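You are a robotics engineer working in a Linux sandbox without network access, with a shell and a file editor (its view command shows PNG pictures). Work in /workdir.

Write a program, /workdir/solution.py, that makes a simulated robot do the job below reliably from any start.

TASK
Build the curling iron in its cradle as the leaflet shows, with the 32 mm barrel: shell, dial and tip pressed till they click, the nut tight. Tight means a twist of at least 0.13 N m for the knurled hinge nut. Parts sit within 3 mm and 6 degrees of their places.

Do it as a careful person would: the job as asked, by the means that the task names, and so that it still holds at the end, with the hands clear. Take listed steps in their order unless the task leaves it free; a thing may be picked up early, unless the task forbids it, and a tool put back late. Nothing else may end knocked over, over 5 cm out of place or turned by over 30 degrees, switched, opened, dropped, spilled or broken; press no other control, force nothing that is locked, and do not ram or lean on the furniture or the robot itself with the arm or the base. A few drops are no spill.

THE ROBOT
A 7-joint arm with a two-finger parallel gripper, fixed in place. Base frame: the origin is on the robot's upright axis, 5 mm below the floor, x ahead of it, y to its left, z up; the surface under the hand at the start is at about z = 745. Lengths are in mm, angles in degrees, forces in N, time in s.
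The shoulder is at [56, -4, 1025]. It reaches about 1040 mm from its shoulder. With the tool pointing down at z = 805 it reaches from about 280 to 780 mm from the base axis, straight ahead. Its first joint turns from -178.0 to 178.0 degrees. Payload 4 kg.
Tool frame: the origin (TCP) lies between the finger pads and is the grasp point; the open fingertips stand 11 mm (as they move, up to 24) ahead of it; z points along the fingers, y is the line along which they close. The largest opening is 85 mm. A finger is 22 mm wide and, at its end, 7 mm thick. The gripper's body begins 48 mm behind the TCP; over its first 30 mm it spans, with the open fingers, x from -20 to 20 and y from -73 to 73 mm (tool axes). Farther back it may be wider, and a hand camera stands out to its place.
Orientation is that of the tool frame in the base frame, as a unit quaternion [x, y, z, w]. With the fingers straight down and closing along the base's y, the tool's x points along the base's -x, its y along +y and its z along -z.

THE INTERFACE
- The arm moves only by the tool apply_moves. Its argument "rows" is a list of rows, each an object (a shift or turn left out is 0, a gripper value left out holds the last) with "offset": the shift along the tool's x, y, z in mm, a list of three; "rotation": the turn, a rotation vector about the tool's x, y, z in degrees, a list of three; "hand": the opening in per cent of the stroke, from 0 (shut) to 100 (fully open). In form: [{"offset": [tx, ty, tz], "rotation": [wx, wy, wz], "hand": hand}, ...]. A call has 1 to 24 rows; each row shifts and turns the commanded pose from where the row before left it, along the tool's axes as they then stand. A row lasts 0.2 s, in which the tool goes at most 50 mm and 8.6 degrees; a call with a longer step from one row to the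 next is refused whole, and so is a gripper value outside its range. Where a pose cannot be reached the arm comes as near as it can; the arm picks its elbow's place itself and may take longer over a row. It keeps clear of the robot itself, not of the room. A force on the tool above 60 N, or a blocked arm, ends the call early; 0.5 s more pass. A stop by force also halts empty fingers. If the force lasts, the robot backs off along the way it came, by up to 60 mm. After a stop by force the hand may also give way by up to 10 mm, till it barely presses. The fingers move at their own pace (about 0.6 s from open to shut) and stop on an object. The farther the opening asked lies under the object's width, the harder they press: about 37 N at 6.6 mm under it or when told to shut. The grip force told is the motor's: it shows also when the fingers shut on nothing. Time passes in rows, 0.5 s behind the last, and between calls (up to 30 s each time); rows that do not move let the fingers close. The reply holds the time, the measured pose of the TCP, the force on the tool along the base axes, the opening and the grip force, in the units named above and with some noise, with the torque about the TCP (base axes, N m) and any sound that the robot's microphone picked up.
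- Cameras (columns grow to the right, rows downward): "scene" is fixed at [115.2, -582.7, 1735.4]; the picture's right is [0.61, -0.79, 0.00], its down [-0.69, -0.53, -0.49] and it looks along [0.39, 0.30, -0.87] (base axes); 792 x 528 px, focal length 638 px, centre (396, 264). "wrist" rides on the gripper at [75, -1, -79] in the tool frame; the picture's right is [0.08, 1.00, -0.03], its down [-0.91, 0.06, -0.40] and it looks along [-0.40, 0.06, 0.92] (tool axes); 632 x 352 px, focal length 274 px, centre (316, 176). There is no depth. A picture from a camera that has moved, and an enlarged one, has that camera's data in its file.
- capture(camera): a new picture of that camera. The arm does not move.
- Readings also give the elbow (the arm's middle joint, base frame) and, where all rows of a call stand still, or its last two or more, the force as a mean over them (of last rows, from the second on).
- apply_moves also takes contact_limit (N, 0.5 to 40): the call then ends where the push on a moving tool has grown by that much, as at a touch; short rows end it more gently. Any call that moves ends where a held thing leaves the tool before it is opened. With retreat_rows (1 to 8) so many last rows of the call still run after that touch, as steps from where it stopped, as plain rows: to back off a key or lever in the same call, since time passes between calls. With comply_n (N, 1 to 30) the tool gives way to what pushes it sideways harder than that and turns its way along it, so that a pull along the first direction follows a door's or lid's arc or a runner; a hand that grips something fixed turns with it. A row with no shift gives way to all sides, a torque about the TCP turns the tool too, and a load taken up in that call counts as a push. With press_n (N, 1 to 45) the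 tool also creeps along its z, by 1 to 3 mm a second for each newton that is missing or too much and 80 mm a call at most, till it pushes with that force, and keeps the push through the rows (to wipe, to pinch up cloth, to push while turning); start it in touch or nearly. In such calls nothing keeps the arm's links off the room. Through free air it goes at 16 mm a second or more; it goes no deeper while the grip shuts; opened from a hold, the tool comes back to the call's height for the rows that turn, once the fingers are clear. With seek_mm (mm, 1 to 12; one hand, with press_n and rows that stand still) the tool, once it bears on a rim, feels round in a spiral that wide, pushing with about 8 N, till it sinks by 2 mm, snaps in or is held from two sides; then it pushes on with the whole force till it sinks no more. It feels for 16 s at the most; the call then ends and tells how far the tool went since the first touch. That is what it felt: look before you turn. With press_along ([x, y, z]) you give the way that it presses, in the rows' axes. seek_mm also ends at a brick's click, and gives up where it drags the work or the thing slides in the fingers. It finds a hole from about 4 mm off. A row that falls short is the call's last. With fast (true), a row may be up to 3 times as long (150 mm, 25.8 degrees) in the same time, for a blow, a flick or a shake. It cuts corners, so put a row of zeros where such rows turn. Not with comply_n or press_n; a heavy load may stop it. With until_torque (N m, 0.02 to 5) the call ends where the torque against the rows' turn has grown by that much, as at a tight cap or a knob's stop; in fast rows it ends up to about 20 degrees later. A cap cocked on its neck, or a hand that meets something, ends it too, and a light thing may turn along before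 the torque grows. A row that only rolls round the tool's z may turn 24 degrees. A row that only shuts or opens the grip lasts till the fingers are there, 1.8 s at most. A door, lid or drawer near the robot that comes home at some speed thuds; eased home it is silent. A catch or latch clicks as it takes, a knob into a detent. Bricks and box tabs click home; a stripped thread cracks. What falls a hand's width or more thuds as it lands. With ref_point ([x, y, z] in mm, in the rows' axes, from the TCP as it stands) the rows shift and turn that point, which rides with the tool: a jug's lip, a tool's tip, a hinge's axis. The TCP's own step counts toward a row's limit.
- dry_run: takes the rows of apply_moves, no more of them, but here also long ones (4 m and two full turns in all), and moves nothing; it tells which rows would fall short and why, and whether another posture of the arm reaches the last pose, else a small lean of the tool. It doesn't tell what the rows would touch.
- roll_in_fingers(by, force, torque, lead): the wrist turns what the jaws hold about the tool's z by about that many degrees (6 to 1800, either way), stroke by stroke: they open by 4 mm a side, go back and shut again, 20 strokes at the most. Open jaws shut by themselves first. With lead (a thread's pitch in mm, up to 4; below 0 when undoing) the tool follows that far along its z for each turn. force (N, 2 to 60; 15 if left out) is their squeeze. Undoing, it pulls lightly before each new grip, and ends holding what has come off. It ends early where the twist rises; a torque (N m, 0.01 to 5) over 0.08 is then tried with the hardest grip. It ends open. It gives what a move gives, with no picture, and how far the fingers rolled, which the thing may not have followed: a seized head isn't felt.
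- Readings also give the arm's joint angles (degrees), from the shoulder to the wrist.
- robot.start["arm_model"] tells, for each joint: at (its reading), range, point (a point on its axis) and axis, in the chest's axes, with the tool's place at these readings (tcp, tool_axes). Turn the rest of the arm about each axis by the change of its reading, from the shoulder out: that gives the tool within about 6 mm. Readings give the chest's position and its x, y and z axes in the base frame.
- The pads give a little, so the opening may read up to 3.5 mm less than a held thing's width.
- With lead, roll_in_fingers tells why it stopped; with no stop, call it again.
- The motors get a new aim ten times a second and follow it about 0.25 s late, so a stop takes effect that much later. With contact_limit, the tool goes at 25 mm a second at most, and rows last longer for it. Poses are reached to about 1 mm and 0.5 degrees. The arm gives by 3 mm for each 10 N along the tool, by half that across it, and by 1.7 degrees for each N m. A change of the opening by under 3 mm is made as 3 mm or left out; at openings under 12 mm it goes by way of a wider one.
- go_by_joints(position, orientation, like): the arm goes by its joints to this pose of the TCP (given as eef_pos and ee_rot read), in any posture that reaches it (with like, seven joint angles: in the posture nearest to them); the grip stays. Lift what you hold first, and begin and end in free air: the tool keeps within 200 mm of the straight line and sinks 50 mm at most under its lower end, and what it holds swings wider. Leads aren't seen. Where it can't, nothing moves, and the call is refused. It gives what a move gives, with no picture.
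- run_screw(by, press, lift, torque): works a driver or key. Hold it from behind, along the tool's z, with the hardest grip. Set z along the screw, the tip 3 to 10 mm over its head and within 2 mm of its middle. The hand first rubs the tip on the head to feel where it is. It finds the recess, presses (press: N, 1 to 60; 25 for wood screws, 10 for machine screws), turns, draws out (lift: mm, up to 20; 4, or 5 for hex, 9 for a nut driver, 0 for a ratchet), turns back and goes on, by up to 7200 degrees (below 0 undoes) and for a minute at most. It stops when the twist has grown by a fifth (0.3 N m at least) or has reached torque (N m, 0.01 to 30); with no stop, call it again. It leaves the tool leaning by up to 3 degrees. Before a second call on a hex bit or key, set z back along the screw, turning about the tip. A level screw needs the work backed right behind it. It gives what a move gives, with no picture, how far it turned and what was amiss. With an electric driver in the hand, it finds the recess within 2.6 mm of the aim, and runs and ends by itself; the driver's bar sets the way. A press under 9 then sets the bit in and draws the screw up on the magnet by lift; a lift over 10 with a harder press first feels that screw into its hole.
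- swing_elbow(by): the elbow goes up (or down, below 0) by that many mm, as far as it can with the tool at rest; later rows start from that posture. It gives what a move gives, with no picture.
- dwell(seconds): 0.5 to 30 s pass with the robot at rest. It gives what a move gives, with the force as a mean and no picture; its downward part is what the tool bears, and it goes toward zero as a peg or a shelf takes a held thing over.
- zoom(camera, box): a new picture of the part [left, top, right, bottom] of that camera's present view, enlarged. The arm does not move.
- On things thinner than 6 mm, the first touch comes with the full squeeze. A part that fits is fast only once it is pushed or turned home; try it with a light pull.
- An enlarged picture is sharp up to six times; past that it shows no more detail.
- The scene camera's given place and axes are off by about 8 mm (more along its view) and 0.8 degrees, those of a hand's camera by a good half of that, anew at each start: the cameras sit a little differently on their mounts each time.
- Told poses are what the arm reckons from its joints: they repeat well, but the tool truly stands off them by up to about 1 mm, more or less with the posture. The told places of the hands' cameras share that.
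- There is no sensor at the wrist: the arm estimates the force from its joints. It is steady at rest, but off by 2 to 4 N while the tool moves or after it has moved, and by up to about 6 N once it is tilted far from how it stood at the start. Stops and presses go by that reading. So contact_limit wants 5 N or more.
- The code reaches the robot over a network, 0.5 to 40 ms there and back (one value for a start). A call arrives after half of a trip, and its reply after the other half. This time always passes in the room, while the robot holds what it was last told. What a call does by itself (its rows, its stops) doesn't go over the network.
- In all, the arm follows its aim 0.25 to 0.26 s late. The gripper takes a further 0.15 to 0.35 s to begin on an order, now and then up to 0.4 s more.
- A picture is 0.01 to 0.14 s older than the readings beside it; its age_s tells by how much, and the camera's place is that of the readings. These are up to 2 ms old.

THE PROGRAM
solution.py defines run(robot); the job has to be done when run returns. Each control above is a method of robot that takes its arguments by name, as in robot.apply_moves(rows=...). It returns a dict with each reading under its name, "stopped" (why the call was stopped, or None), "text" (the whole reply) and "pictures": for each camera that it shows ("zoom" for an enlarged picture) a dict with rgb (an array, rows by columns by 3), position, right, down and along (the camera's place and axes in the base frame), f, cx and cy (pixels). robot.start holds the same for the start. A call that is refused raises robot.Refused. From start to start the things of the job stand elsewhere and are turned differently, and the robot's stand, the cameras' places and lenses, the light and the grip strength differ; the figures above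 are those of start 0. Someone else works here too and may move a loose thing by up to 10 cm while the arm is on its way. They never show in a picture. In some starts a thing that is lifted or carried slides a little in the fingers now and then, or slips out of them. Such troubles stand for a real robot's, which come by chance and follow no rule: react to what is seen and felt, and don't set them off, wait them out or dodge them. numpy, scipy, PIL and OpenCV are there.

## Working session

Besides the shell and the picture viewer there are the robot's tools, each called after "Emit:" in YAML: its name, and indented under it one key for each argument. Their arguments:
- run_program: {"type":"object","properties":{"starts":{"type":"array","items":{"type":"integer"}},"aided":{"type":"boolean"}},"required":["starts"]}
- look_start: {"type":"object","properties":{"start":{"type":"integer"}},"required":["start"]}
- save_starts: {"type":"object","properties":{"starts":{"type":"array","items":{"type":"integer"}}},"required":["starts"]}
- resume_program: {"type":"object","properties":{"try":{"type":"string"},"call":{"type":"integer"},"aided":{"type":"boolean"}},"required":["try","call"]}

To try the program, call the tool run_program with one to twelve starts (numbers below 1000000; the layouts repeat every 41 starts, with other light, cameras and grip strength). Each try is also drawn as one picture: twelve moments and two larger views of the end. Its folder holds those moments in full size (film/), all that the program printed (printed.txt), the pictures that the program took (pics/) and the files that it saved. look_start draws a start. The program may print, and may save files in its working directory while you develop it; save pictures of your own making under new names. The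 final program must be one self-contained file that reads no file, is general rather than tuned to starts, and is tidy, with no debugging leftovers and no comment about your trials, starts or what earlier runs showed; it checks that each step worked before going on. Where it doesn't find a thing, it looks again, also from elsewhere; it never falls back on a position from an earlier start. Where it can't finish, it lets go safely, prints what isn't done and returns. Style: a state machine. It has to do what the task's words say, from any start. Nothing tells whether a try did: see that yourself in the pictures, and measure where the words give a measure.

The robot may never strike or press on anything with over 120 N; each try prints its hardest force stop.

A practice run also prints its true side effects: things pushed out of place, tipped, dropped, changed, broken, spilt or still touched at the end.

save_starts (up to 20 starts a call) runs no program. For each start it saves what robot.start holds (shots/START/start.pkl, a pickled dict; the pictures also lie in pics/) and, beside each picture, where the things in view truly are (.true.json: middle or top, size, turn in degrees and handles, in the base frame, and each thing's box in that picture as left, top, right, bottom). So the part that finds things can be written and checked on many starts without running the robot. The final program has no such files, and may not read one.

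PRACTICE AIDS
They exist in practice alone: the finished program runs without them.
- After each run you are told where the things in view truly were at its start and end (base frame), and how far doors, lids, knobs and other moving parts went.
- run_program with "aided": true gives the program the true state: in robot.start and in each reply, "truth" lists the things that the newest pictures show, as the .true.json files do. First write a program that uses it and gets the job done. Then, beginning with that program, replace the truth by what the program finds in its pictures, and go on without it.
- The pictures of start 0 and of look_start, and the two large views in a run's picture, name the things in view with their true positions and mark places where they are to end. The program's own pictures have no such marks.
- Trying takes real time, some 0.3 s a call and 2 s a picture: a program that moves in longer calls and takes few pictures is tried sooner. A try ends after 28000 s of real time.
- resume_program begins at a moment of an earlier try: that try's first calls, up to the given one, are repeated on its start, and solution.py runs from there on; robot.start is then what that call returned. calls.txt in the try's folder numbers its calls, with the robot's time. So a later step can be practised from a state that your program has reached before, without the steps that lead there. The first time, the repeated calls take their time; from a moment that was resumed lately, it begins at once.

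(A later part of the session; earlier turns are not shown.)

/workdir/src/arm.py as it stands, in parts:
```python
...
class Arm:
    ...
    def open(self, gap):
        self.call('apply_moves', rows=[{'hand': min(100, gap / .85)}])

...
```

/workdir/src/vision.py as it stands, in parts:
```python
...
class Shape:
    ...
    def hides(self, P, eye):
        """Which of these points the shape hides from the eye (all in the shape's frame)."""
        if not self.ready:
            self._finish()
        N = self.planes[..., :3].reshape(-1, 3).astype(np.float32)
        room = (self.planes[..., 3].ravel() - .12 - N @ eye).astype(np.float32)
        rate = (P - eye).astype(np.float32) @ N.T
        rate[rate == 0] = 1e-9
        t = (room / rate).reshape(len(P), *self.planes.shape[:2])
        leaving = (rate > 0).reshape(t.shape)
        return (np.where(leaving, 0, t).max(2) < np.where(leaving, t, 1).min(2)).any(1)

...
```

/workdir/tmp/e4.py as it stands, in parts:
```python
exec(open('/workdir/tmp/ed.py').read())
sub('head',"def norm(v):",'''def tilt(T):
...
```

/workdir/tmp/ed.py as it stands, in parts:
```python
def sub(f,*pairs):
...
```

```bash
cd /workdir && cat tmp/ed.py; cat > tmp/e24.py <<'EOF'
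exec(open('/workdir/tmp/ed.py').read())
sub('vision', '''"""Which of these points the shape hides from the eye (all in the shape's frame)."""''',
 '''"""Which of these points the shape hides from the eye (all in the shape's frame); a solid round the eye hides none."""''',
 '''        return (np.where(leaving, 0, t).max(2) < np.where(leaving, t, 1).min(2)).any(1)''',
 '''        entry = np.where(leaving, 0, t).max(2)
        return ((entry > 0) & (entry < np.where(leaving, t, 1).min(2))).any(1)''')
EOF
python3 tmp/e24.py && ./build.sh dev.py && cat src/head.py src/arm.py src/plan.py src/parts.py
```

```text
def sub(f,*pairs):
    p='/workdir/src/%s.py'%f if '/' not in f else f
    s=open(p).read()
    for a,b in zip(pairs[::2],pairs[1::2]):
        if isinstance(a,tuple):
            i=s.index(a[0]);j=s.index(a[1],i+1) if a[1] else len(s);s=s[:i]+b+s[j:]
        else:
            assert s.count(a)==1,(s.count(a),a);s=s.replace(a,b)
    open(p,'w').write(s)
"""Builds a curling iron in its cradle, part by part, in the order of the leaflet.

Lengths are in mm, angles in degrees, forces in N. A pose is a 4 x 4 matrix.
"""
from collections import namedtuple
from dataclasses import dataclass
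from functools import cached_property, lru_cache
from itertools import chain, cycle, product

import cv2
import numpy as np
from scipy.optimize import least_squares
from scipy.spatial.transform import Rotation

# ---------------------------------------------------------------- poses

X, Y, Z = np.eye(3)


def rot(vector):
    return cv2.Rodrigues(np.radians(np.array(vector, float)))[0]


def rotvec(R):
    return Rotation.from_matrix(R).as_rotvec(degrees=True)


def pose(position=(0, 0, 0), R=np.eye(3)):
    T = np.eye(4)
    T[:3, 3], T[:3, :3] = position, R
    return T


def flat(x=0, y=0, z=0, yaw=0):
    return pose((x, y, z), rot(yaw * Z))


def down(position, yaw, pitch=0, roll=0):
    """A tool pose with the fingers down and the camera's side toward the yaw."""
    return pose(position, rot(yaw * Z) @ rot(180 * X) @ rot(pitch * Y) @ rot(roll * X))


def inv(T):
    return pose(-T[:3, :3].T @ T[:3, 3], T[:3, :3].T)


def apply(T, points):
    return np.asarray(points, float) @ T[:3, :3].T + T[:3, 3]


def raised(T, height):
    return flat(z=height) @ T


def moved(T, frame, d):
    """T shifted and turned by the six numbers d along and about the frame's axes."""
    T = frame @ pose(d[:3], rot(d[3:])) @ inv(frame) @ T
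    U, _, V = np.linalg.svd(T[:3, :3])
    return pose(T[:3, 3], U @ V)


def change(A, B, frame=None):
    """The six numbers that move A onto B, along and about the frame's axes."""
    frame = A if frame is None else frame
    D = inv(frame) @ B @ inv(A) @ frame
    return np.r_[D[:3, 3], rotvec(D[:3, :3])]


def straight(A, B, step, turn=8):
    """Poses from A to B, no more than a step and a turn apart."""
    d = change(A, B)
    n = max(1, int(np.ceil(norm(d[:3]) / step)), int(np.ceil(norm(d[3:]) / turn)))
    return [moved(A, A, d * (i + 1) / n) for i in range(n)]


def heading(vector):
    return np.degrees(np.arctan2(vector[1], vector[0]))


def angle(a, b):
    return np.degrees(np.arctan2(norm(np.cross(a, b)), a @ b))


def tilt(T):
    return angle(T[:3, 2], Z)


def tipping(a, b):
    """The rotation vector of the least turn from the direction a to the direction b."""
    axis = np.cross(a, b)
    return axis * angle(a, b) / max(norm(axis), 1e-9)


def norm(v):
    return np.linalg.norm(v, axis=-1)


# ---------------------------------------------------------------- the arm

class Trouble(Exception):
    """A step didn't go as it should."""


class Kinematics:
    """The arm's joints, to tell beforehand which poses it reaches with its elbow up."""

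    def __init__(self, start):
        model = start['arm_model']
        chest = pose(start['chest position'], np.array(start['chest axes']).T)
        self.at, self.range = np.array(model['at']), np.array(model['range'])
        self.points = apply(chest, model['point'])
        self.axes = np.array(model['axis']) @ chest[:3, :3].T
        self.axes /= norm(self.axes)[:, None]
        self.tool = chest @ pose(model['tcp'], Rotation.from_matrix(np.array(model['tool_axes']).T).as_matrix())
        self.column = self.points[0] * (1, 1, 0)
        self.wrist = (self.tool[:3, 3] - self.points[5]) @ self.tool[:3, 2]

    def forward(self, joints):
        T, points, axes = np.eye(4), [], []
        for point, axis, turn in zip(self.points, self.axes, joints - self.at):
            points.append(apply(T, point))
            axes.append(T[:3, :3] @ axis)
            R = rot(axis * turn)
            T = T @ pose(point - R @ point, R)
        return T @ self.tool, np.array(points), np.array(axes)

    def joints(self, T):
        """Joint angles for this pose, or None."""
        _, azimuth, _, spin, _, _ = self.polar(T)
        q, ease = np.array([azimuth, 35, 0, 70, 0, 75, spin]), np.array([1, 1, .2, 1, 1, 1, 1])
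        for _ in range(40):
            F, points, axes = self.forward(q)
            error = np.r_[T[:3, 3] - F[:3, 3], 5 * rotvec(T[:3, :3] @ F[:3, :3].T)]
            if norm(error) < .2:
                return q
            J = np.vstack([np.cross(axes, F[:3, 3] - points).T, 286 * axes.T])
            step = ease * (J.T @ np.linalg.solve((J * ease) @ J.T + 25 * np.eye(6), error))
            q = q + np.degrees(step) * min(1, .4 / abs(step).max())
        return None

    def spare(self, joints):
        """By how much these angles are within the range that is comfortable to work in."""
        left = np.minimum(joints - self.range[:, 0], self.range[:, 1] - joints)
        return min(left.min() - 4, (left[6] - 20) / 4, (joints[3] - 22) / 3)

    def polar(self, T):
        """A pose as the wrist's radius and azimuth, the TCP's height, and the hand's spin and two leans."""
        wrist = T[:3, 3] - self.wrist * T[:3, 2] - self.column
        R = rot(-heading(wrist) * Z) @ T[:3, :3] @ rot(180 * X)
        lean = tipping(Z, R[:, 2])
        return np.array([norm(wrist[:2]), heading(wrist), T[2, 3], heading(rot(-lean) @ R[:, 0]), *lean[:2]])

    def from_polar(self, c):
        radius, azimuth, height, spin, *lean = c
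        R = rot(azimuth * Z) @ rot((*lean, 0)) @ rot(spin * Z) @ rot(180 * X)
        position = self.column + radius * rot(azimuth * Z)[:, 0] + self.wrist * R[:, 2]
        return pose((*position[:2], height), R)

    def arc(self, A, B):
        """Poses from A to B, a row apart, round the robot's column and within the last joint's range."""
        a, b = self.polar(A), self.polar(B)
        radius, azimuth, height, spin, *lean = b - a
        way = norm([radius, np.radians(azimuth) * (max(a[0], b[0]) + 100), height]) + 5 * norm(lean)
        turn = abs(azimuth + spin) + norm(lean)
        n = max(1, int(np.ceil(way / 44)), int(np.ceil(turn / 8)))
        return [self.from_polar(a + (b - a) * (i + 1) / n) for i in range(n)]


class Arm:
    """The robot's controls in the base frame. `aim` is the pose that the arm was last told."""

    def __init__(self, robot):
        self.robot, self.heard = robot, ''
        self._read(robot.start)
        self.aim = self.pose
        self.kinematics = Kinematics(robot.start)
        picture = robot.start['pictures']['wrist']
        self.lens = dict(picture, rgb=np.zeros_like(picture['rgb']))
        self.mount, self.camera_fix = inv(self.pose) @ camera_of(picture), np.eye(4)

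    def _read(self, reply):
        self.reply, self.at_rest = reply, False
        self.pose = pose(reply['eef_pos'], Rotation.from_quat(reply['ee_rot']).as_matrix())

    def call(self, name, **arguments):
        reply = getattr(self.robot, name)(**arguments)
        if name not in ('capture', 'zoom'):
            self._read(reply)
            self.heard += reply['text']
        return reply

    def rest(self):
        if not self.at_rest:
            self.call('dwell', seconds=.6)
            self.at_rest = True

    @property
    def gap(self):
        return self.reply['finger_gap']

    def follow(self, poses, **options):
        """Pass through these poses, a row each. Tells whether the arm came to the end without a touch."""
        for i in range(0, len(poses), 24):
            path = [self.aim, *poses[i:i + 24]]
            steps = [change(A, B) for A, B in zip(path, path[1:])]
            rows = [{'offset': d[:3].tolist(), 'rotation': d[3:].tolist()} for d in steps]
            reply = self.call('apply_moves', rows=rows, **options)
            if 'as much as was asked' in (reply['stopped'] or ''):
                self.aim = self._stopped_at(path)
                return False
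            if reply['stopped'] or 'out of reach' in reply['text']:
                self.aim = self.pose
                raise Trouble(reply['stopped'] or 'out of reach')
            self.aim = path[-1]
        off = change(self.aim, self.pose)
        if 'contact_limit' not in options:
            self.aim = moved(self.aim, self.aim, off * (.5 if norm(off[:3]) < 1.2 else .9))
        return True

    def _stopped_at(self, path):
        """Where a stop leaves the aim: on a straight path, as far along it as the tool got."""
        start, way = path[0][:3, 3], path[-1][:3, 3] - path[0][:3, 3]
        if norm(change(path[0], path[-1])[3:]) > 1 or norm(way) < .1:
            return self.pose
        return pose(start + way * ((self.pose[:3, 3] - start) @ way) / (way @ way), path[-1][:3, :3])

    def line(self, T, step=44, **options):
        return self.follow(straight(self.aim, T, step), **options)

    def settle(self, T, way):
        """Go to a pose, and take up what the readings show it to be off across the way."""
        for tolerance in (.25, .3, .35, .4, .5):
            self.line(T)
            if norm(np.cross(way, (T - self.pose)[:3, 3])) < tolerance:
                break

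    def push(self, direction, force):
        """Push till the force is reached, and ease off there."""
        return not self.line(pose(direction * (12 + .6 * force)) @ self.aim, step=1.6, contact_limit=force)

    def raise_elbow(self):
        if abs(self.reply['joint angles'][2]) > 28:
            self.call('swing_elbow', by=300)

    def jump(self, T):
        """Go to a pose by the joints, into the posture with the elbow up."""
        self.call('go_by_joints', position=T[:3, 3].tolist(), like=self.kinematics.joints(T).tolist(),
                  orientation=Rotation.from_matrix(T[:3, :3]).as_quat().tolist())
        self.aim = T

    def open(self, gap):
        self.call('apply_moves', rows=[{'hand': min(100, gap / .85)}])

    def shut(self):
        self.open(0)

    def view(self, T):
        """The empty picture that the hand's camera would have at this pose of the tool."""
        camera = T @ self.mount
        axes = dict(zip(('right', 'down', 'along', 'position'), camera[:3].T))
        return Shot(dict(self.lens, **axes), self.camera_fix, [(hand_shape(round(self.gap)), T)])

    def shot(self, box=None):
        """A picture of the hand's camera, whole or of a box in it. Its data tell the tool's pose best."""
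        self.rest()
        if box is None:
            picture = self.call('capture', camera='wrist')['pictures']['wrist']
        else:
            picture = self.call('zoom', camera='wrist', box=[int(b) for b in box])['pictures']['zoom']
        self.pose = camera_of(picture) @ inv(self.mount)
        return Shot(picture, self.camera_fix, [(hand_shape(round(self.gap)), self.pose)])

    def shots(self, points, margin=6, most=3):
        """Enlarged pictures that together show these points, as far as they are in view."""
        view = self.view(self.pose)
        points = np.vstack([points + margin * k * axis for axis in (X, Y) for k in (-1, 1)])
        uv = view.project(points)
        uv = uv[(uv > -20).all(1) & (uv < view.size + 20).all(1)]
        if not len(uv):
            return []
        uv = np.clip(uv, 0, view.size)
        long_side = np.argmax(np.ptp(uv, axis=0) / view.size)
        count = int(np.clip(np.ceil(2.6 * np.ptp(uv[:, long_side]) / view.size[long_side]), 1, most))
        cuts = np.linspace(uv[:, long_side].min(), uv[:, long_side].max(), count + 1)
        shots = []
        for lo, hi in zip(cuts, cuts[1:]):
            part = uv[(uv[:, long_side] > lo - 8) & (uv[:, long_side] < hi + 8)]
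            if len(part):
                size = view.size * np.clip((np.ptp(part, axis=0) / view.size).max(), .2, 1)
                corner = np.clip((part.min(0) + part.max(0) - size) / 2, 0, view.size - size)
                shots.append(self.shot([*corner, *(corner + size)]))
        return shots


# ---------------------------------------------------------------- planning

# A grasp, in the part's frame: the tool's pose, the fingers' gap on the part and before it, whether the part
# can be put in with it, and the direction that is to point up when it is put back on the table.
Grasp = namedtuple('Grasp', 'tool width opening final lands', defaults=(False, Z))


def backed(T, distance):
    """A tool pose drawn back along the fingers."""
    return T @ flat(z=-distance)


def tool_at(grip, yaw, pitch, roll, opening):
    """The tool's pose with the pads at the grip's point and no corner of a fingertip below it."""
    T = down((*grip.point[:2], 0), yaw, pitch, roll) @ flat(z=10 - fingertips(grip.width))
    corners = list(product((-11, 11), (-opening / 2 - 7, opening / 2 + 7), [fingertips(grip.width)]))
    return raised(T, grip.point[2] - apply(T, corners)[:, 2].min())


@lru_cache(None)
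def grasps_of(part):
    """All ways to take a part, with their cost, the best first."""
    options = []
    for rank, grip in enumerate([*part.grips, *part.handles]):
        leans = product((0, 10, 20, 30, 40, 50, -10, -20), (0, -6, 6))
        for (turn, yaw), (pitch, roll), spare in product(enumerate(grip.yaws), leans, (14, 8)):
            askew = 0 if grip.yaws is ANY else abs((yaw + 45) % 90 - 45)
            opening = min(85, round(grip.width + spare + 1.1 * askew))
            final = rank < len(part.grips) and not pitch and not roll
            cost = (4 * rank + .2 * turn + (14 - spare) + 60 * (not final)
                    + max(pitch, -2 * pitch) + 3 * abs(roll) + askew)
            options.append((cost, Grasp(tool_at(grip, yaw, pitch, roll, opening), grip.width, opening, final)))
    return sorted(options, key=lambda option: option[0])


@lru_cache(None)
def turning_grasps(part, up):
    """Ways to take a part that lies with this direction up, so that it can be put down nearer to upright.

    The hand leans to one side as it takes the part and to the other as it lets go, with its fingertips just
    clear of the table both times. The last resort is not to turn the part, only to bring it to a better place.
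    """
    up, hull, options = np.array(up) / norm(up), part.shape.hull, []
    axes = [np.cross(up, Z) / norm(up[:2])] if up[2] > -.9 else [X, -X]
    if abs(up @ part.axis) > .9:
        axes = [rot(yaw * up) @ across(up)[0] for yaw in range(0, 360, 30)]
    swings, spares = [(*swing, 0, 0) for swing in part.swings], (8,) if part.waist else (14, 6)
    swings += product([0], [0], [0], (0, 25, -25)) if part.waist else product((0, 25, -25), [0], (0, 90), (0, 7, -7))
    for (rank, (lean, turn, yaw, aside)), axis, side, spare in product(enumerate(swings), axes, (1, -1), spares):
        axis = rot(yaw * up) @ axis
        back, lands = rot(lean * axis) @ up, rot(turn * axis) @ up
        closing = side * (np.cross(axis, back) if part.waist else axis)
        R = np.c_[np.cross(back, closing), closing, -back]
        middle, width = part.waist or ((hull.min(0) + hull.max(0)) / 2, np.ptp(hull @ closing))
< truncated lines 358-386 >
...ne, at least."""
        return min(cv2.pointPolygonTest(self.outline, p[:2], True) for p in points)

    def others(self, *skip):
        return [(thing.shape, T) for thing, T in self.at.items() if thing not in skip]

    def room(self, shape, T, *skip):
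        """How far a shape at this pose is from the nearest thing, at least."""
        room = 60.
        mine = apply(T, shape.hull)
        for thing, K in self.at.items():
            local, hull = apply(inv(K), mine), thing.shape.hull
            apart = np.maximum(local.min(0) - hull.max(0), hull.min(0) - local.max(0)).max()
            if thing not in skip and apart - thing.margin < room:
                room = min(room, between(shape, T, thing.shape, K) - thing.margin)
        return room

    def off_lane(self, thing, T):
        """How far a thing at this pose is from the lane, beyond the cradle's end, in which the tip is put on."""
        seat = self.at[CRADLE] @ pose(np.sum([LOWER.seat, BARREL.seat, TIP.seat], 0))
        grasp = grasps_of(TIP)[0][1]
        load = (TIP.shape, np.eye(4)), (hand_shape(grasp.opening - 6), grasp.tool)
        return min(between(thing.shape, T, shape, seat @ flat(x) @ K) for shape, K in load for x in (0, -TIP.entry))

    def reaches(self, *poses, barely=False):
        """Whether the arm gets to all these poses, with ease or barely, and with its forearm clear of the leaflet."""
        for T in poses:
            joints = self.kinematics.joints(T)
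            if joints is None or self.kinematics.spare(joints) < -3 * barely:
                return False
            points = self.kinematics.forward(joints)[1]
            forearm = np.linspace(points[3], points[5], 8)
            if LEAFLET in self.at:
                if LEAFLET.shape.distance(apply(inv(self.at[LEAFLET]), forearm)).min() < 75 - 10 * barely:
                    return False
        return True

    def grasp(self, part, T, limit=np.inf, drawback=lambda grasp: 0):
        """The best way to take a part at this pose, or None. The drawback adds to the cost of each."""
        best, elsewhere = None, self.at.get(part)
        self.at[part] = T
        options = grasps_of(part) if tilt(T) < 50 else []
        if tilt(T) > 20:
            options = sorted(options + turning_grasps(part, tuple(T[2, :3].round(2))), key=lambda option: option[0])
        for cost, grasp in options:
            if cost >= limit:
                break
            G, hand = T @ grasp.tool, hand_shape(grasp.opening)
            radius, _, _, spin, _, _ = self.kinematics.polar(G)
            if not 235 < radius < 735 or abs(spin) > 165 or apply(G, hand.hull)[:, 2].min() < self.table + 1:
                continue
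            room = min(self.room(hand, backed(G, d)) for d in (0, 15, 35, 60, 90))
            cost += 8 * max(0, 6 - room) + 200 * max(0, 1.5 - room) + drawback(grasp)
            if (room > -.5 and cost < limit and self.room(hand, raised(G, 80), part) > 3
                    and self.reaches(G, backed(G, 90), raised(G, 90))):
                best, limit = grasp, cost
        self.at.pop(part) if elsewhere is None else self.at.update({part: elsewhere})
        return best

    def free_place(self, part, held, tool, grasp):
        """A pose on the table, near by, where the held part can be put down and then taken in a better way."""
        now, column = tool @ held, self.kinematics.column
        upright = grasp.lands[2] > .5
        put = part.resting(now[:3, :3], grasp.lands)
        rest = part.resting(put[:3, :3], Z) if upright else put
        options = []
        for radius, azimuth, turn in product(range(330, 680, 30), range(-110, 70, 4), range(-150, 151, 30)):
            yaw = azimuth - heading(now[:3, 3] - column) + turn
            place = flat(*(column + radius * rot(azimuth * Z)[:, 0])[:2], self.table, yaw)
            options.append((norm((place @ put - now)[:2, 3]) + abs(turn), place))
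        options.sort(key=lambda option: option[0])
        for room, (_, place) in product((30, 12), options):
            T, G = place @ put, place @ put @ inv(held)
            if (self.room(part.shape, T) > room and self.room(hand_shape(grasp.opening), G) > room / 2
                    and self.inland(apply(T, part.shape.hull)) > room + 15
                    and self.reaches(G, raised(G, 90), backed(G, 60))
                    and self.grasp(part, place @ rest, limit=15 if upright else 60)):
                return T
        raise Trouble('no free place on the table')

    def route(self, A, B, load):
        """A way from A to B, as low as is safe, in two legs: up and across, and down.

        The load lists (shape, pose in the tool frame).
        """
        k = self.kinematics
        points = np.vstack([apply(T, shape.hull) for shape, T in load])

        def over(T, height):
            return raised(T, max(0, self.table + height - apply(T, points)[:, 2].min()))

        def drawn_in(T, radius, swing):
            _, azimuth, *rest = k.polar(T)
            return k.from_polar([radius, azimuth + swing, *rest])

        def room(S):
            return min(self.room(shape, S @ T) for shape, T in load)

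        for swing, height, radius in product((0, -15, 15), (40, 60, 85, 130, 300), (None, 500, 420, 340)):
            stops = [over(A, height), over(B, height)]
            ends = [(max(room(S), 4) - 3, S[:3, 3]) for S in stops]
            if radius:
                stops[1:1] = [drawn_in(T, radius, swing) for T in stops]
            across = [T for P, Q in zip(stops, stops[1:]) for T in k.arc(P, Q)]
            if self.reaches(*stops, barely=True) and all(
                    room(S) > min(14, *(least + .05 * norm(S[:3, 3] - end) for least, end in ends))
                    for S in [stops[0], *across]):
                return k.arc(A, stops[0]) + across, k.arc(stops[-1], B)
        raise Trouble('no free way')


# A grip: where the fingertips go in the part's frame, the width there, and the headings that the camera may have.
Grip = namedtuple('Grip', 'point width yaws')
ALONG, ANY = (0, 180), tuple(sorted(range(0, 360, 15), key=lambda yaw: abs((yaw + 90) % 180 - 90)))


@dataclass(eq=False)
class Thing:
    name: str
    shape: Shape
    colours: list = ()      # (colour, point) that it shows from above
    sure: float = .74       # the share of its edges that a close picture meets at least
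    axis: tuple = (0, 0, 0)     # about which it is round
    flips: tuple = (0,)     # turns at which it looks much the same from afar
    faces: tuple = ()       # (roll, pitch) of the other ways in which it may lie
    margin: float = 0       # room to keep from it beyond the usual

    def spins(self, T):
        """Whether it looks the same from all sides at this pose."""
        return abs(T[2, :3] @ self.axis) > .9

    @property
    def round(self):
        return self.spins(np.eye(4))

    def middle(self, T):
        """The level frame under the middle of the thing at this pose."""
        hull = self.shape.hull
        return flat(*apply(T, (hull.min(0) + hull.max(0)) / 2)[:2], apply(T, hull)[:, 2].min(), heading(T[:, 0]))

    def resting(self, R, up):
        """Its pose on the ground at the origin, tipped from the orientation R till this direction of it points up."""
        T = pose(R=rot(tipping(R @ up, Z)) @ R)
        return pose(-self.middle(T)[:3, 3]) @ T

    @cached_property
    def tumbled(self):
        """Its poses at the origin on its other faces."""
        return [self.resting(R, R[2]) for R in (rot(pitch * Y) @ rot(roll * X) for roll, pitch in self.faces)]

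    def variants(self, T):
        """This pose, and the other ways in which the thing may lie at that place."""
        upright = T if tilt(T) < 20 else self.middle(T) @ self.resting(np.eye(3), Z)
        poses = [T] + [upright @ flat(yaw=yaw) for yaw in self.flips if yaw or upright is not T]
        small = norm(self.shape.hull).max() < 50
        for face in self.tumbled:
            step = 360 if self.spins(face) else 30 if small else 180
            poses += [self.middle(T) @ flat(0, y, 0, yaw) @ face
                      for yaw in range(0, 360, step) for y in ((0,) if small else (-6, 6))]
        return poses


@dataclass(eq=False)
class Part(Thing):
    host: Thing = None      # what it goes onto
    seat: tuple = ()        # its place in the host's frame
    peg: Shape = None       # the piece of the host to aim by, where the rest is hidden
    play: tuple = ()        # how far the host may have shifted and turned since it was measured
    way: tuple = (0, 0, -1)     # the direction in which it goes to its seat
    entry: float = 12       # this far short of the seat it is still clear of everything
    rest: float = 0         # this far short of the seat the fastening takes over
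    snug: float = 5         # this far short of the seat it may begin to need a firmer push
    fastening: str = 'release'
    forces: tuple = (12, 20, 30, 40)    # the pushes that are tried till it clicks
    top: tuple = ()         # where the shut fingers may press it down
    slack: float = 0        # by how much to turn it where it doesn't go in
    sag: tuple = (0, 0)     # how far it may roll and pitch in the fingers
    grips: tuple = ()       # grips with which it can be put in
    handles: tuple = ()     # further grips, only to bring it to a better place
    waist: tuple = ()       # the middle and the thickness at which a long part is taken when it lies on its side
    swings: tuple = ((40, 75), (35, 75), (50, 80), (30, 80), (55, 75), (20, 75))    # (lean, turn) to set it upright


def spots(colour, a, b, n):
    return [(colour, p) for p in np.linspace(a, b, n)]


def cross(colour, radius, z):
    return spots(colour, (-radius, 0, z), (radius, 0, z), 2) + spots(colour, (0, -radius, z), (0, radius, z), 2)


def barrel_looks(radius, collar):
    return barrel_shape(radius), (spots(BRASS, (-135, -8, 1.7 * radius), (-30, 8, 1.7 * radius), 5)
                                  + spots(collar, (-18.5, -7, 2 * radius), (-18.5, 7, 2 * radius), 5))


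SHIFT = (1.5, 1.5, 0, 0, 0, 0)
CRADLE = Thing('cradle', cradle_shape(), spots(GREY, (-160, -25, 8), (190, -25, 8), 6))
LEAFLET = Thing('leaflet', leaflet_shape(), margin=10, colours=(
    spots(BLACK, (120, -68, 50), (180, -68, 50), 4) + spots(BLACK, (-30, -66, 55), (15, -72, 43), 4)))
COLUMN = Thing('robot', Shape().lathe((0, 0, 0), Z, [(0, 75), (400, 75)]), margin=10)
THIN_BARREL, THICK_BARREL = SPARES = [
    Part(f'{size} mm barrel', *barrel_looks(size / 2, collar),
         handles=[Grip((-60, 0, 5), size, ALONG), Grip((3, 0, 14), 21.8, ALONG), Grip((-110, 0, 5), size, ALONG)])
    for size, collar in ((25, BLUE), (38, GREEN))]

LOWER = Part('lower shell', lower_shell_shape(), spots(BLACK, (-95, 0, 8), (80, 0, 8), 8),
             flips=ALONG, faces=((90, 0), (-90, 0), (180, 10)),
             host=CRADLE, seat=(84.5, 0, 16.8), entry=17, rest=1, top=(0, 0, 8.35), slack=.2, sag=(0, .5),
             grips=[Grip((x, 0, 3), 36, ALONG) for x in (-8, -25, 10, -42)],
             handles=[Grip((-102.35, 0, 20), 6, ANY), Grip((35, 0, 3), 36, ALONG)],
             waist=((-8, 0, 8.5), 17), swings=[(0, 45)])
BARREL = Part('32 mm barrel', *barrel_looks(16, RED), faces=[(roll, 0) for roll in (60, -60, 115, -115, 180)],
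              host=LOWER, seat=(-102.05, 0, .4), entry=48, top=(-30, 0, 32.5), slack=.9, sag=(0, .5),
              grips=[Grip((3, 0, 14), 21.8, (180,))], handles=[Grip((-60, 0, 5), 32, ALONG)],
              waist=((-60, 0, 16.5), 32), swings=[(20, 42)])
BOARD = Part('board', board_shape(),
             spots(GREEN, (-42, 0, 2), (42, 0, 2), 2) + spots(BLUE, (-30, -5, 16), (-30, 5, 16), 2) + [(BLACK, (2, 0, 18))],
             faces=((100, 0), (-100, 0)),
             host=LOWER, seat=(-.5, 0, 8.35), entry=13, top=(1.6, 0, 18.8), slack=.4, sag=(0, .5),
             grips=[Grip((1.6, 0, 10.5), 17.4, ALONG)], handles=[Grip((-29.6, 0, 21), 6, ANY)],
             waist=((1.6, 0, 9.4), 18.8), swings=[(0, 45)])
SWIVEL = Part('swivel', swivel_shape(), spots(GREY, (-5, 0, 17), (35, 0, 17), 4),
              flips=(0, 90, 180, 270), faces=((90, 6), (0, -90)),
              host=LOWER, seat=(69.3, 0, 8.35), entry=13, top=(-6, 0, 17.6), slack=.9,
              grips=[Grip((0, 0, 10.2), 23.1, ALONG)],
              handles=[Grip((0, 0, 3), 23.1, (0, 180, 25, -25, 155, 205)), Grip((15.3, 0, 3), 51.3, (90, 270))])
BUTTON = Part('button', button_shape(), spots(RED, (0, 0, 6), (0, 0, 18), 2), axis=(0, 0, 1), faces=((101.5, 0), (180, 0)),
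              host=BOARD, seat=(30.5, 0, 12.1), play=(.8, .8, 0, 0, 0, .3),
              entry=11, rest=7, fastening='twist', top=(0, 0, 19),
              grips=[Grip((0, 0, 8), 11.8, ANY)])
UPPER = Part('upper shell', upper_shell_shape(), spots(BLACK, (-75, 9, 16), (75, 9, 16), 8),
             flips=ALONG, faces=((90, 0), (-90, 0), (180, 0)),
             host=LOWER, seat=(0, 0, 17.4), entry=31, snug=7.6, rest=1.6, fastening='press', top=(2, 0, 17), slack=.2,
             grips=[Grip((x, 0, 2.5), 35.6, ALONG) for x in (0, -15, 15, -30)],
             handles=[Grip((0, 0, 2.5), 35.6, (15, -15, 165, 195, 30, -30, 150, 210))],
             waist=((0, 0, 8.5), 17), swings=[(0, 45)])
DIAL = Part('dial', dial_shape(), cross(GREY, 7, 12), axis=(0, 0, 1), faces=((90, 0), (180, 0)),
            host=BOARD, seat=(-29.6, 0, 26.3), peg=dial_shaft(Shape(.7)), play=SHIFT,
            entry=13, rest=3, fastening='press', top=(0, 0, 14),
            grips=[Grip((0, 0, 2.5), 21.5, ANY)])
CLAMP = Part('clamp', clamp_shape(),
             spots(BLACK, (90, -44, 14), (175, -44, 14), 6) + spots(BRASS, (-130, 14, 14), (-30, 14, 14), 3), sure=.7,
             host=LOWER, seat=(-102.35, 0, 13), peg=stud(Shape(.7)), play=SHIFT,
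             entry=34, rest=14, fastening='lay', sag=(.5, .5),
             grips=[Grip((62, -44, 2), 5.4, (180,))],
             handles=[Grip((62, -44, 2), 5.4, (0,)), Grip((100, -44, 2), 17, ALONG)],
             waist=((100, -44, 8.5), 17), swings=[(20, 42)])
NUT = Part('nut', nut_shape(), cross(BRASS, 7, 12), axis=(0, 0, 1), faces=((90, 0), (180, 0)),
           host=LOWER, seat=(-102.35, 0, 38.6), peg=stud(Shape(.7)), play=SHIFT,
           entry=14, rest=7, fastening='screw',
           grips=[Grip((0, 0, 4.5), 21.5, ANY)])
TIP = Part('tip', tip_shape(), cross(BLACK, 8, 20), sure=.72,
           axis=(1, 0, 0), flips=tuple(range(0, 360, 45)), faces=((0, 90), (0, -90)),
           host=BARREL, seat=(-156.2, 0, .75), play=(.8, .5, 0, 0, 0, 2.5), way=(1, 0, 0),
           entry=14, rest=3, fastening='press', forces=(10, 15, 20, 25),
           grips=[Grip((0, 0, 6), 31.5, (0,))],
           handles=[Grip((0, 0, 6), 31.5, (180,)), Grip((0, 0, 6), 25.8, (90, 270))])

STEPS = [LOWER, BARREL, BOARD, SWIVEL, BUTTON, UPPER, DIAL, CLAMP, NUT, TIP]
PLAINEST_FIRST = [BARREL, THICK_BARREL, THIN_BARREL, BOARD, CLAMP, LOWER, UPPER, BUTTON, NUT, TIP, DIAL, SWIVEL]
```

Emit:
run_program:
  starts: [249,258,259,260,261,262,263,264,265,266,267,268]
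  aided: true

```text
start 249: the program ran to its end; ended at 1077 s after 788 calls; force stops 0; side effects: none; picture: runs/063_start249/film.png
truly, at the start (base frame, mm): lower handle shell middle [355.0, -708.0, 757.0], turned -11.0 degrees; medium barrel middle [636.0, -7.0, 749.0], turned 49.0 degrees; control board middle [318.0, -511.0, 750.0], turned -2.0 degrees; cord swivel middle [415.0, -104.0, 741.0], turned -51.0 degrees; power button middle [136.0, -463.0, 742.0], turned 93.0 degrees; iron clamp middle [290.0, -321.0, 746.0], turned -112.0 degrees; upper handle shell middle [463.0, -563.0, 741.0], turned -149.0 degrees; heat dial middle [274.0, -211.0, 739.0], turned -101.0 degrees; knurled hinge nut middle [235.0, -502.0, 739.0], turned -24.0 degrees; cool tip middle [577.0, 169.0, 748.0], turned 156.0 degrees
truly, at the end (base frame, mm): lower handle shell middle [457.0, -375.0, 774.0], turned -123.0 degrees; medium barrel middle [535.0, -254.0, 767.0], turned 148.0 degrees; cord swivel middle [403.0, -459.0, 766.0], turned -123.0 degrees; power button middle [434.0, -412.0, 779.0], turned 149.0 degrees; iron clamp middle [479.0, -310.0, 776.0], turned -123.0 degrees; upper handle shell middle [449.0, -387.0, 775.0], turned -123.0 degrees; heat dial middle [467.0, -361.0, 791.0], turned -123.0 degrees; cool tip middle [589.0, -170.0, 766.0], turned -43.0 degrees
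406 upper shell approach: the upper shell is no longer where it was
469 upper shell approach: the upper shell is no longer where it was
788  The curling iron is built.
cpu 70

start 258: the program ran to its end; ended at 1097 s after 788 calls; force stops 0; side effects: none; picture: runs/063_start258/film.png
truly, at the start (base frame, mm): lower handle shell middle [442.0, -508.0, 764.0], turned -139.0 degrees; medium barrel middle [627.0, -130.0, 756.0], turned 38.0 degrees; control board middle [129.0, -568.0, 757.0], turned 177.0 degrees; cord swivel middle [62.0, -692.0, 748.0], turned 76.0 degrees; power button middle [2.0, -529.0, 749.0], turned 6.0 degrees; iron clamp middle [205.0, -394.0, 753.0], turned -124.0 degrees; upper handle shell middle [159.0, -810.0, 748.0], turned 24.0 degrees; heat dial middle [238.0, -217.0, 746.0], turned -149.0 degrees; knurled hinge nut middle [335.0, -209.0, 746.0], turned -5.0 degrees; cool tip middle [587.0, 1.0, 755.0], turned 138.0 degrees; leaflet middle [554.0, -610.0, 872.0], turned -138.0 degrees
truly, at the end (base frame, mm): lower handle shell middle [324.0, -458.0, 781.0], turned -139.0 degrees; medium barrel middle [433.0, -364.0, 774.0], turned 151.0 degrees; cord swivel middle [251.0, -523.0, 773.0], turned -139.0 degrees; power button middle [292.0, -487.0, 786.0], turned 47.0 degrees; iron clamp middle [363.0, -402.0, 783.0], turned -139.0 degrees; upper handle shell middle [314.0, -468.0, 782.0], turned -139.0 degrees; heat dial middle [337.0, -448.0, 798.0], turned -139.0 degrees; knurled hinge nut middle [391.0, -401.0, 802.0], turned 39.0 degrees; cool tip middle [508.0, -298.0, 773.0], turned 46.0 degrees
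276 swivel carry: the swivel slid in the fingers
445 upper shell approach: the upper shell is no longer where it was
788  The curling iron is built.
cpu 65

start 259: the program ran to its end; ended at 1023 s after 721 calls; force stops 0; side effects: none; picture: runs/063_start259/film.png
truly, at the start (base frame, mm): lower handle shell middle [633.0, -328.0, 768.0], turned 108.0 degrees; medium barrel middle [481.0, 297.0, 760.0], turned 92.0 degrees; control board middle [493.0, -420.0, 761.0], turned -99.0 degrees; cord swivel middle [410.0, -252.0, 752.0], turned 65.0 degrees; power button middle [391.0, 455.0, 753.0], turned 41.0 degrees; iron clamp middle [366.0, -20.0, 757.0], turned -60.0 degrees; upper handle shell middle [497.0, -542.0, 752.0], turned 180.0 degrees; heat dial middle [347.0, 187.0, 750.0], turned -146.0 degrees; knurled hinge nut middle [773.0, -424.0, 750.0], turned -66.0 degrees; cool tip middle [336.0, 288.0, 759.0], turned -158.0 degrees; leaflet middle [723.0, 38.0, 876.0], turned -86.0 degrees; thin barrel middle [409.0, 273.0, 758.0], turned 95.0 degrees; thick barrel middle [552.0, 317.0, 763.0], turned 84.0 degrees
truly, at the end (base frame, mm): lower handle shell middle [544.0, -103.0, 785.0], turned -86.0 degrees; medium barrel middle [534.0, 41.0, 778.0], turned -173.0 degrees; cord swivel middle [552.0, -202.0, 777.0], turned -85.0 degrees; power button middle [549.0, -146.0, 790.0], turned 135.0 degrees; iron clamp middle [523.0, -38.0, 787.0], turned -86.0 degrees; upper handle shell middle [545.0, -117.0, 786.0], turned -86.0 degrees; heat dial middle [544.0, -86.0, 802.0], turned -86.0 degrees; knurled hinge nut middle [538.0, -15.0, 806.0], turned 31.0 degrees; cool tip middle [526.0, 141.0, 778.0], turned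 -49.0 degrees; leaflet middle [723.0, 38.0, 876.0], turned -86.0 degrees
721  The curling iron is built.
cpu 59

start 260: the program ran to its end; ended at 1016 s after 709 calls; force stops 0; side effects: none; picture: runs/063_start260/film.png
truly, at the start (base frame, mm): lower handle shell middle [537.0, -378.0, 763.0], turned -85.0 degrees; medium barrel middle [494.0, 256.0, 755.0], turned 84.0 degrees; control board middle [286.0, -389.0, 756.0], turned -150.0 degrees; cord swivel middle [443.0, -406.0, 747.0], turned 39.0 degrees; power button middle [388.0, 424.0, 748.0], turned -167.0 degrees; iron clamp middle [385.0, -132.0, 752.0], turned 91.0 degrees; upper handle shell middle [301.0, -514.0, 747.0], turned -167.0 degrees; heat dial middle [355.0, -403.0, 745.0], turned 147.0 degrees; knurled hinge nut middle [413.0, 93.0, 745.0], turned 130.0 degrees; cool tip middle [398.0, 364.0, 754.0], turned 175.0 degrees; leaflet middle [785.0, -172.0, 871.0], turned -102.0 degrees
truly, at the end (base frame, mm): lower handle shell middle [507.0, -147.0, 780.0], turned -97.0 degrees; medium barrel middle [524.0, -4.0, 773.0], turned -101.0 degrees; cord swivel middle [496.0, -245.0, 772.0], turned -96.0 degrees; power button middle [503.0, -191.0, 785.0], turned -84.0 degrees; iron clamp middle [498.0, -79.0, 782.0], turned -97.0 degrees; upper handle shell middle [506.0, -161.0, 781.0], turned -96.0 degrees; heat dial middle [509.0, -131.0, 797.0], turned -96.0 degrees; knurled hinge nut middle [518.0, -59.0, 801.0], turned -147.0 degrees; cool tip middle [536.0, 95.0, 772.0], turned -78.0 degrees; leaflet middle [785.0, -172.0, 871.0], turned -102.0 degrees
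709  The curling iron is built.
cpu 59

start 261: the program ran to its end; ended at 1026 s after 739 calls; force stops 0; side effects: none; picture: runs/063_start261/film.png
truly, at the start (base frame, mm): lower handle shell middle [487.0, -670.0, 764.0], turned 99.0 degrees; medium barrel middle [701.0, 15.0, 756.0], turned 59.0 degrees; control board middle [317.0, -489.0, 758.0], turned -141.0 degrees; cord swivel middle [285.0, -371.0, 749.0], turned 149.0 degrees; power button middle [609.0, -74.0, 749.0], turned 27.0 degrees; iron clamp middle [412.0, -185.0, 753.0], turned 51.0 degrees; upper handle shell middle [372.0, -579.0, 748.0], turned -105.0 degrees; heat dial middle [165.0, -465.0, 747.0], turned 140.0 degrees; knurled hinge nut middle [654.0, -256.0, 747.0], turned 159.0 degrees; cool tip middle [619.0, 97.0, 755.0], turned 164.0 degrees
truly, at the end (base frame, mm): lower handle shell middle [503.0, -362.0, 781.0], turned -125.0 degrees; medium barrel middle [585.0, -244.0, 774.0], turned 153.0 degrees; cord swivel middle [447.0, -444.0, 773.0], turned -124.0 degrees; iron clamp middle [527.0, -298.0, 783.0], turned -125.0 degrees; upper handle shell middle [495.0, -374.0, 783.0], turned -125.0 degrees; heat dial middle [513.0, -349.0, 798.0], turned -125.0 degrees; knurled hinge nut middle [553.0, -290.0, 803.0], turned -114.0 degrees; cool tip middle [641.0, -161.0, 774.0], turned -52.0 degrees
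739  The curling iron is built.
cpu 59

start 262: the program ran to its end; ended at 1028 s after 754 calls; force stops 0; side effects: none; picture: runs/063_start262/film.png
truly, at the start (base frame, mm): lower handle shell middle [609.0, -425.0, 771.0], turned 73.0 degrees; medium barrel middle [690.0, 47.0, 763.0], turned 58.0 degrees; control board middle [329.0, -458.0, 764.0], turned -147.0 degrees; cord swivel middle [301.0, -235.0, 755.0], turned -120.0 degrees; power button middle [474.0, 34.0, 756.0], turned -74.0 degrees; iron clamp middle [448.0, -209.0, 760.0], turned -125.0 degrees; upper handle shell middle [437.0, -710.0, 755.0], turned -39.0 degrees; heat dial middle [371.0, -174.0, 754.0], turned 40.0 degrees; knurled hinge nut middle [323.0, -370.0, 754.0], turned -93.0 degrees; cool tip middle [572.0, 182.0, 762.0], turned 152.0 degrees
truly, at the end (base frame, mm): lower handle shell middle [505.0, -342.0, 788.0], turned -121.0 degrees; medium barrel middle [579.0, -218.0, 781.0], turned -128.0 degrees; cord swivel middle [455.0, -428.0, 780.0], turned -121.0 degrees; power button middle [484.0, -380.0, 793.0], turned -16.0 degrees; iron clamp middle [525.0, -276.0, 790.0], turned -121.0 degrees; upper handle shell middle [498.0, -354.0, 789.0], turned -121.0 degrees; heat dial middle [514.0, -328.0, 805.0], turned -121.0 degrees; knurled hinge nut middle [551.0, -267.0, 809.0], turned -33.0 degrees; cool tip middle [630.0, -133.0, 781.0], turned -47.0 degrees
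754  The curling iron is built.
cpu 60

start 263: the program ran to its end; ended at 999 s after 725 calls; force stops 0; side effects: none; picture: runs/063_start263/film.png
truly, at the start (base frame, mm): lower handle shell middle [456.0, -531.0, 760.0], turned -96.0 degrees; medium barrel middle [586.0, 138.0, 752.0], turned 71.0 degrees; control board middle [638.0, -521.0, 753.0], turned -8.0 degrees; cord swivel middle [223.0, -525.0, 744.0], turned -70.0 degrees; power button middle [292.0, -212.0, 745.0], turned 90.0 degrees; iron clamp middle [386.0, -189.0, 749.0], turned -101.0 degrees; upper handle shell middle [320.0, -406.0, 744.0], turned -5.0 degrees; heat dial middle [593.0, -208.0, 742.0], turned -87.0 degrees; knurled hinge nut middle [403.0, 32.0, 742.0], turned 73.0 degrees; cool tip middle [420.0, 121.0, 751.0], turned 177.0 degrees; leaflet middle [755.0, -182.0, 868.0], turned -103.0 degrees; thin barrel middle [519.0, 166.0, 750.0], turned 67.0 degrees; thick barrel middle [691.0, 148.0, 754.0], turned 55.0 degrees
truly, at the end (base frame, mm): lower handle shell middle [518.0, -267.0, 777.0], turned -103.0 degrees; medium barrel middle [551.0, -127.0, 770.0], turned 172.0 degrees; cord swivel middle [496.0, -364.0, 769.0], turned -103.0 degrees; power button middle [509.0, -310.0, 782.0], turned 166.0 degrees; iron clamp middle [517.0, -198.0, 779.0], turned -104.0 degrees; upper handle shell middle [515.0, -281.0, 778.0], turned -103.0 degrees; heat dial middle [522.0, -251.0, 794.0], turned -103.0 degrees; knurled hinge nut middle [538.0, -182.0, 798.0], turned 153.0 degrees; cool tip middle [574.0, -30.0, 769.0], turned 168.0 degrees
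511 clamp approach: the clamp is no longer where it was
725  The curling iron is built.
cpu 62

start 264: the program ran to its end; ended at 1019 s after 723 calls; force stops 0; side effects: none; picture: runs/063_start264/film.png
truly, at the start (base frame, mm): lower handle shell middle [353.0, -728.0, 765.0], turned 11.0 degrees; medium barrel middle [708.0, -10.0, 757.0], turned 51.0 degrees; control board middle [227.0, -471.0, 759.0], turned -144.0 degrees; cord swivel middle [288.0, -372.0, 750.0], turned -16.0 degrees; power button middle [525.0, 18.0, 750.0], turned 141.0 degrees; iron clamp middle [427.0, -213.0, 754.0], turned -118.0 degrees; upper handle shell middle [204.0, -637.0, 749.0], turned -50.0 degrees; heat dial middle [318.0, -516.0, 748.0], turned -101.0 degrees; knurled hinge nut middle [585.0, 98.0, 748.0], turned 171.0 degrees; cool tip middle [680.0, 112.0, 756.0], turned 170.0 degrees; thin barrel middle [601.0, 8.0, 756.0], turned 54.0 degrees; leaflet middle [633.0, -471.0, 874.0], turned -136.0 degrees
truly, at the end (base frame, mm): lower handle shell middle [455.0, -387.0, 782.0], turned -126.0 degrees; medium barrel middle [540.0, -271.0, 775.0], turned 143.0 degrees; cord swivel middle [397.0, -467.0, 774.0], turned -126.0 degrees; power button middle [429.0, -423.0, 787.0], turned -167.0 degrees; iron clamp middle [481.0, -323.0, 784.0], turned -127.0 degrees; upper handle shell middle [447.0, -398.0, 784.0], turned -126.0 degrees; heat dial middle [465.0, -375.0, 799.0], turned -126.0 degrees; knurled hinge nut middle [507.0, -316.0, 804.0], turned -133.0 degrees; cool tip middle [599.0, -190.0, 775.0], turned 162.0 degrees; leaflet middle [633.0, -471.0, 874.0], turned -136.0 degrees
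409 upper shell approach: the upper shell is no longer where it was
723  The curling iron is built.
cpu 63

start 265: the program ran to its end; ended at 954 s after 676 calls; force stops 0; side effects: none; picture: runs/063_start265/film.png
truly, at the start (base frame, mm): lower handle shell middle [405.0, -754.0, 761.0], turned -53.0 degrees; medium barrel middle [507.0, -104.0, 753.0], turned 57.0 degrees; control board middle [330.0, -575.0, 754.0], turned 42.0 degrees; cord swivel middle [9.0, -465.0, 745.0], turned 109.0 degrees; power button middle [326.0, -142.0, 746.0], turned -45.0 degrees; iron clamp middle [299.0, -95.0, 750.0], turned 62.0 degrees; upper handle shell middle [121.0, -448.0, 745.0], turned -120.0 degrees; heat dial middle [505.0, 96.0, 743.0], turned -130.0 degrees; knurled hinge nut middle [236.0, -591.0, 743.0], turned 151.0 degrees; cool tip middle [452.0, 58.0, 752.0], turned 178.0 degrees
truly, at the end (base frame, mm): lower handle shell middle [301.0, -440.0, 778.0], turned -128.0 degrees; medium barrel middle [390.0, -328.0, 771.0], turned -161.0 degrees; cord swivel middle [239.0, -518.0, 770.0], turned -128.0 degrees; iron clamp middle [329.0, -378.0, 780.0], turned -129.0 degrees; upper handle shell middle [292.0, -451.0, 779.0], turned -129.0 degrees; heat dial middle [311.0, -428.0, 795.0], turned -128.0 degrees; knurled hinge nut middle [355.0, -371.0, 799.0], turned -170.0 degrees; cool tip middle [451.0, -249.0, 771.0], turned -127.0 degrees
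676  The curling iron is built.
cpu 61

start 266: the program ran to its end; ended at 244 s after 190 calls; force stops 0; side effects: none; picture: runs/063_start266/film.png
truly, at the start (base frame, mm): lower handle shell middle [376.0, -597.0, 767.0], turned -77.0 degrees; medium barrel middle [686.0, 31.0, 759.0], turned 62.0 degrees; control board middle [544.0, -389.0, 760.0], turned 77.0 degrees; cord swivel middle [256.0, -467.0, 751.0], turned -40.0 degrees; power button middle [171.0, -467.0, 752.0], turned 105.0 degrees; iron clamp middle [410.0, -171.0, 756.0], turned -93.0 degrees; upper handle shell middle [177.0, -575.0, 751.0], turned -125.0 degrees; heat dial middle [585.0, -76.0, 750.0], turned -83.0 degrees; knurled hinge nut middle [708.0, 176.0, 750.0], turned 101.0 degrees; cool tip middle [583.0, 200.0, 758.0], turned 172.0 degrees; leaflet middle [713.0, -465.0, 875.0], turned -115.0 degrees; thin barrel middle [554.0, 46.0, 757.0], turned 69.0 degrees; thick barrel middle [732.0, -73.0, 762.0], turned 56.0 degrees
truly, at the end (base frame, mm): lower handle shell middle [376.0, -597.0, 767.0], turned -77.0 degrees; medium barrel middle [686.0, 31.0, 759.0], turned 62.0 degrees; control board middle [544.0, -389.0, 760.0], turned 77.0 degrees; cord swivel middle [256.0, -467.0, 751.0], turned -40.0 degrees; power button middle [171.0, -467.0, 752.0], turned 105.0 degrees; iron clamp middle [410.0, -171.0, 756.0], turned -93.0 degrees; upper handle shell middle [177.0, -575.0, 751.0], turned -125.0 degrees; heat dial middle [585.0, -76.0, 750.0], turned -83.0 degrees; knurled hinge nut middle [708.0, 176.0, 750.0], turned 101.0 degrees; cool tip middle [583.0, 200.0, 758.0], turned 172.0 degrees
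136 lower shell take: the fingers did not get hold of the lower shell
155 lower shell take: the fingers did not get hold of the lower shell
173 lower shell take: the fingers did not get hold of the lower shell
189 lower shell take: the fingers did not get hold of the lower shell
190 lower shell Not done: lower shell, 32 mm barrel, board, swivel, button, upper shell, dial, clamp, nut, tip.
cpu 41

start 267: the program ran to its end; ended at 1009 s after 715 calls; force stops 0; side effects: none; picture: runs/063_start267/film.png
truly, at the start (base frame, mm): lower handle shell middle [301.0, -772.0, 768.0], turned -147.0 degrees; medium barrel middle [649.0, -16.0, 760.0], turned 43.0 degrees; control board middle [399.0, -532.0, 761.0], turned 55.0 degrees; cord swivel middle [240.0, -503.0, 752.0], turned 177.0 degrees; power button middle [402.0, -202.0, 753.0], turned -142.0 degrees; iron clamp middle [273.0, -223.0, 757.0], turned -111.0 degrees; upper handle shell middle [107.0, -655.0, 752.0], turned -152.0 degrees; heat dial middle [543.0, 61.0, 750.0], turned 48.0 degrees; knurled hinge nut middle [23.0, -552.0, 750.0], turned 138.0 degrees; cool tip middle [563.0, 145.0, 759.0], turned 137.0 degrees
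truly, at the end (base frame, mm): lower handle shell middle [426.0, -387.0, 785.0], turned -126.0 degrees; medium barrel middle [510.0, -270.0, 778.0], turned -65.0 degrees; cord swivel middle [368.0, -468.0, 777.0], turned -125.0 degrees; power button middle [401.0, -422.0, 790.0], turned -86.0 degrees; iron clamp middle [452.0, -323.0, 787.0], turned -127.0 degrees; upper handle shell middle [418.0, -398.0, 786.0], turned -125.0 degrees; heat dial middle [436.0, -373.0, 802.0], turned -126.0 degrees
715  The curling iron is built.
cpu 60

start 268: the program ran to its end; ended at 1102 s after 775 calls; force stops 0; side effects: none; picture: runs/063_start268/film.png
truly, at the start (base frame, mm): lower handle shell middle [283.0, -767.0, 759.0], turned 1.0 degrees; medium barrel middle [587.0, -122.0, 752.0], turned 59.0 degrees; control board middle [112.0, -587.0, 753.0], turned -134.0 degrees; cord swivel middle [28.0, -514.0, 744.0], turned -87.0 degrees; power button middle [283.0, -607.0, 744.0], turned 38.0 degrees; iron clamp middle [268.0, -350.0, 748.0], turned -108.0 degrees; upper handle shell middle [166.0, -723.0, 743.0], turned 57.0 degrees; heat dial middle [492.0, 4.0, 742.0], turned 177.0 degrees; knurled hinge nut middle [516.0, 82.0, 742.0], turned -61.0 degrees; cool tip middle [566.0, 46.0, 750.0], turned 162.0 degrees
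truly, at the end (base frame, mm): lower handle shell middle [353.0, -471.0, 776.0], turned -130.0 degrees; medium barrel middle [446.0, -361.0, 769.0], turned 146.0 degrees; cord swivel middle [289.0, -547.0, 769.0], turned -130.0 degrees; iron clamp middle [383.0, -410.0, 778.0], turned -131.0 degrees; upper handle shell middle [344.0, -481.0, 778.0], turned -130.0 degrees; heat dial middle [364.0, -459.0, 793.0], turned -131.0 degrees; knurled hinge nut middle [410.0, -404.0, 798.0], turned -9.0 degrees; cool tip middle [511.0, -285.0, 769.0], turned -71.0 degrees
164 lower shell carry: stopped in row 6: the held thing left the tool; the commanded pose is now the measured one
373 button approach: the button is no longer where it was
775  The curling iron is built.
cpu 75
```

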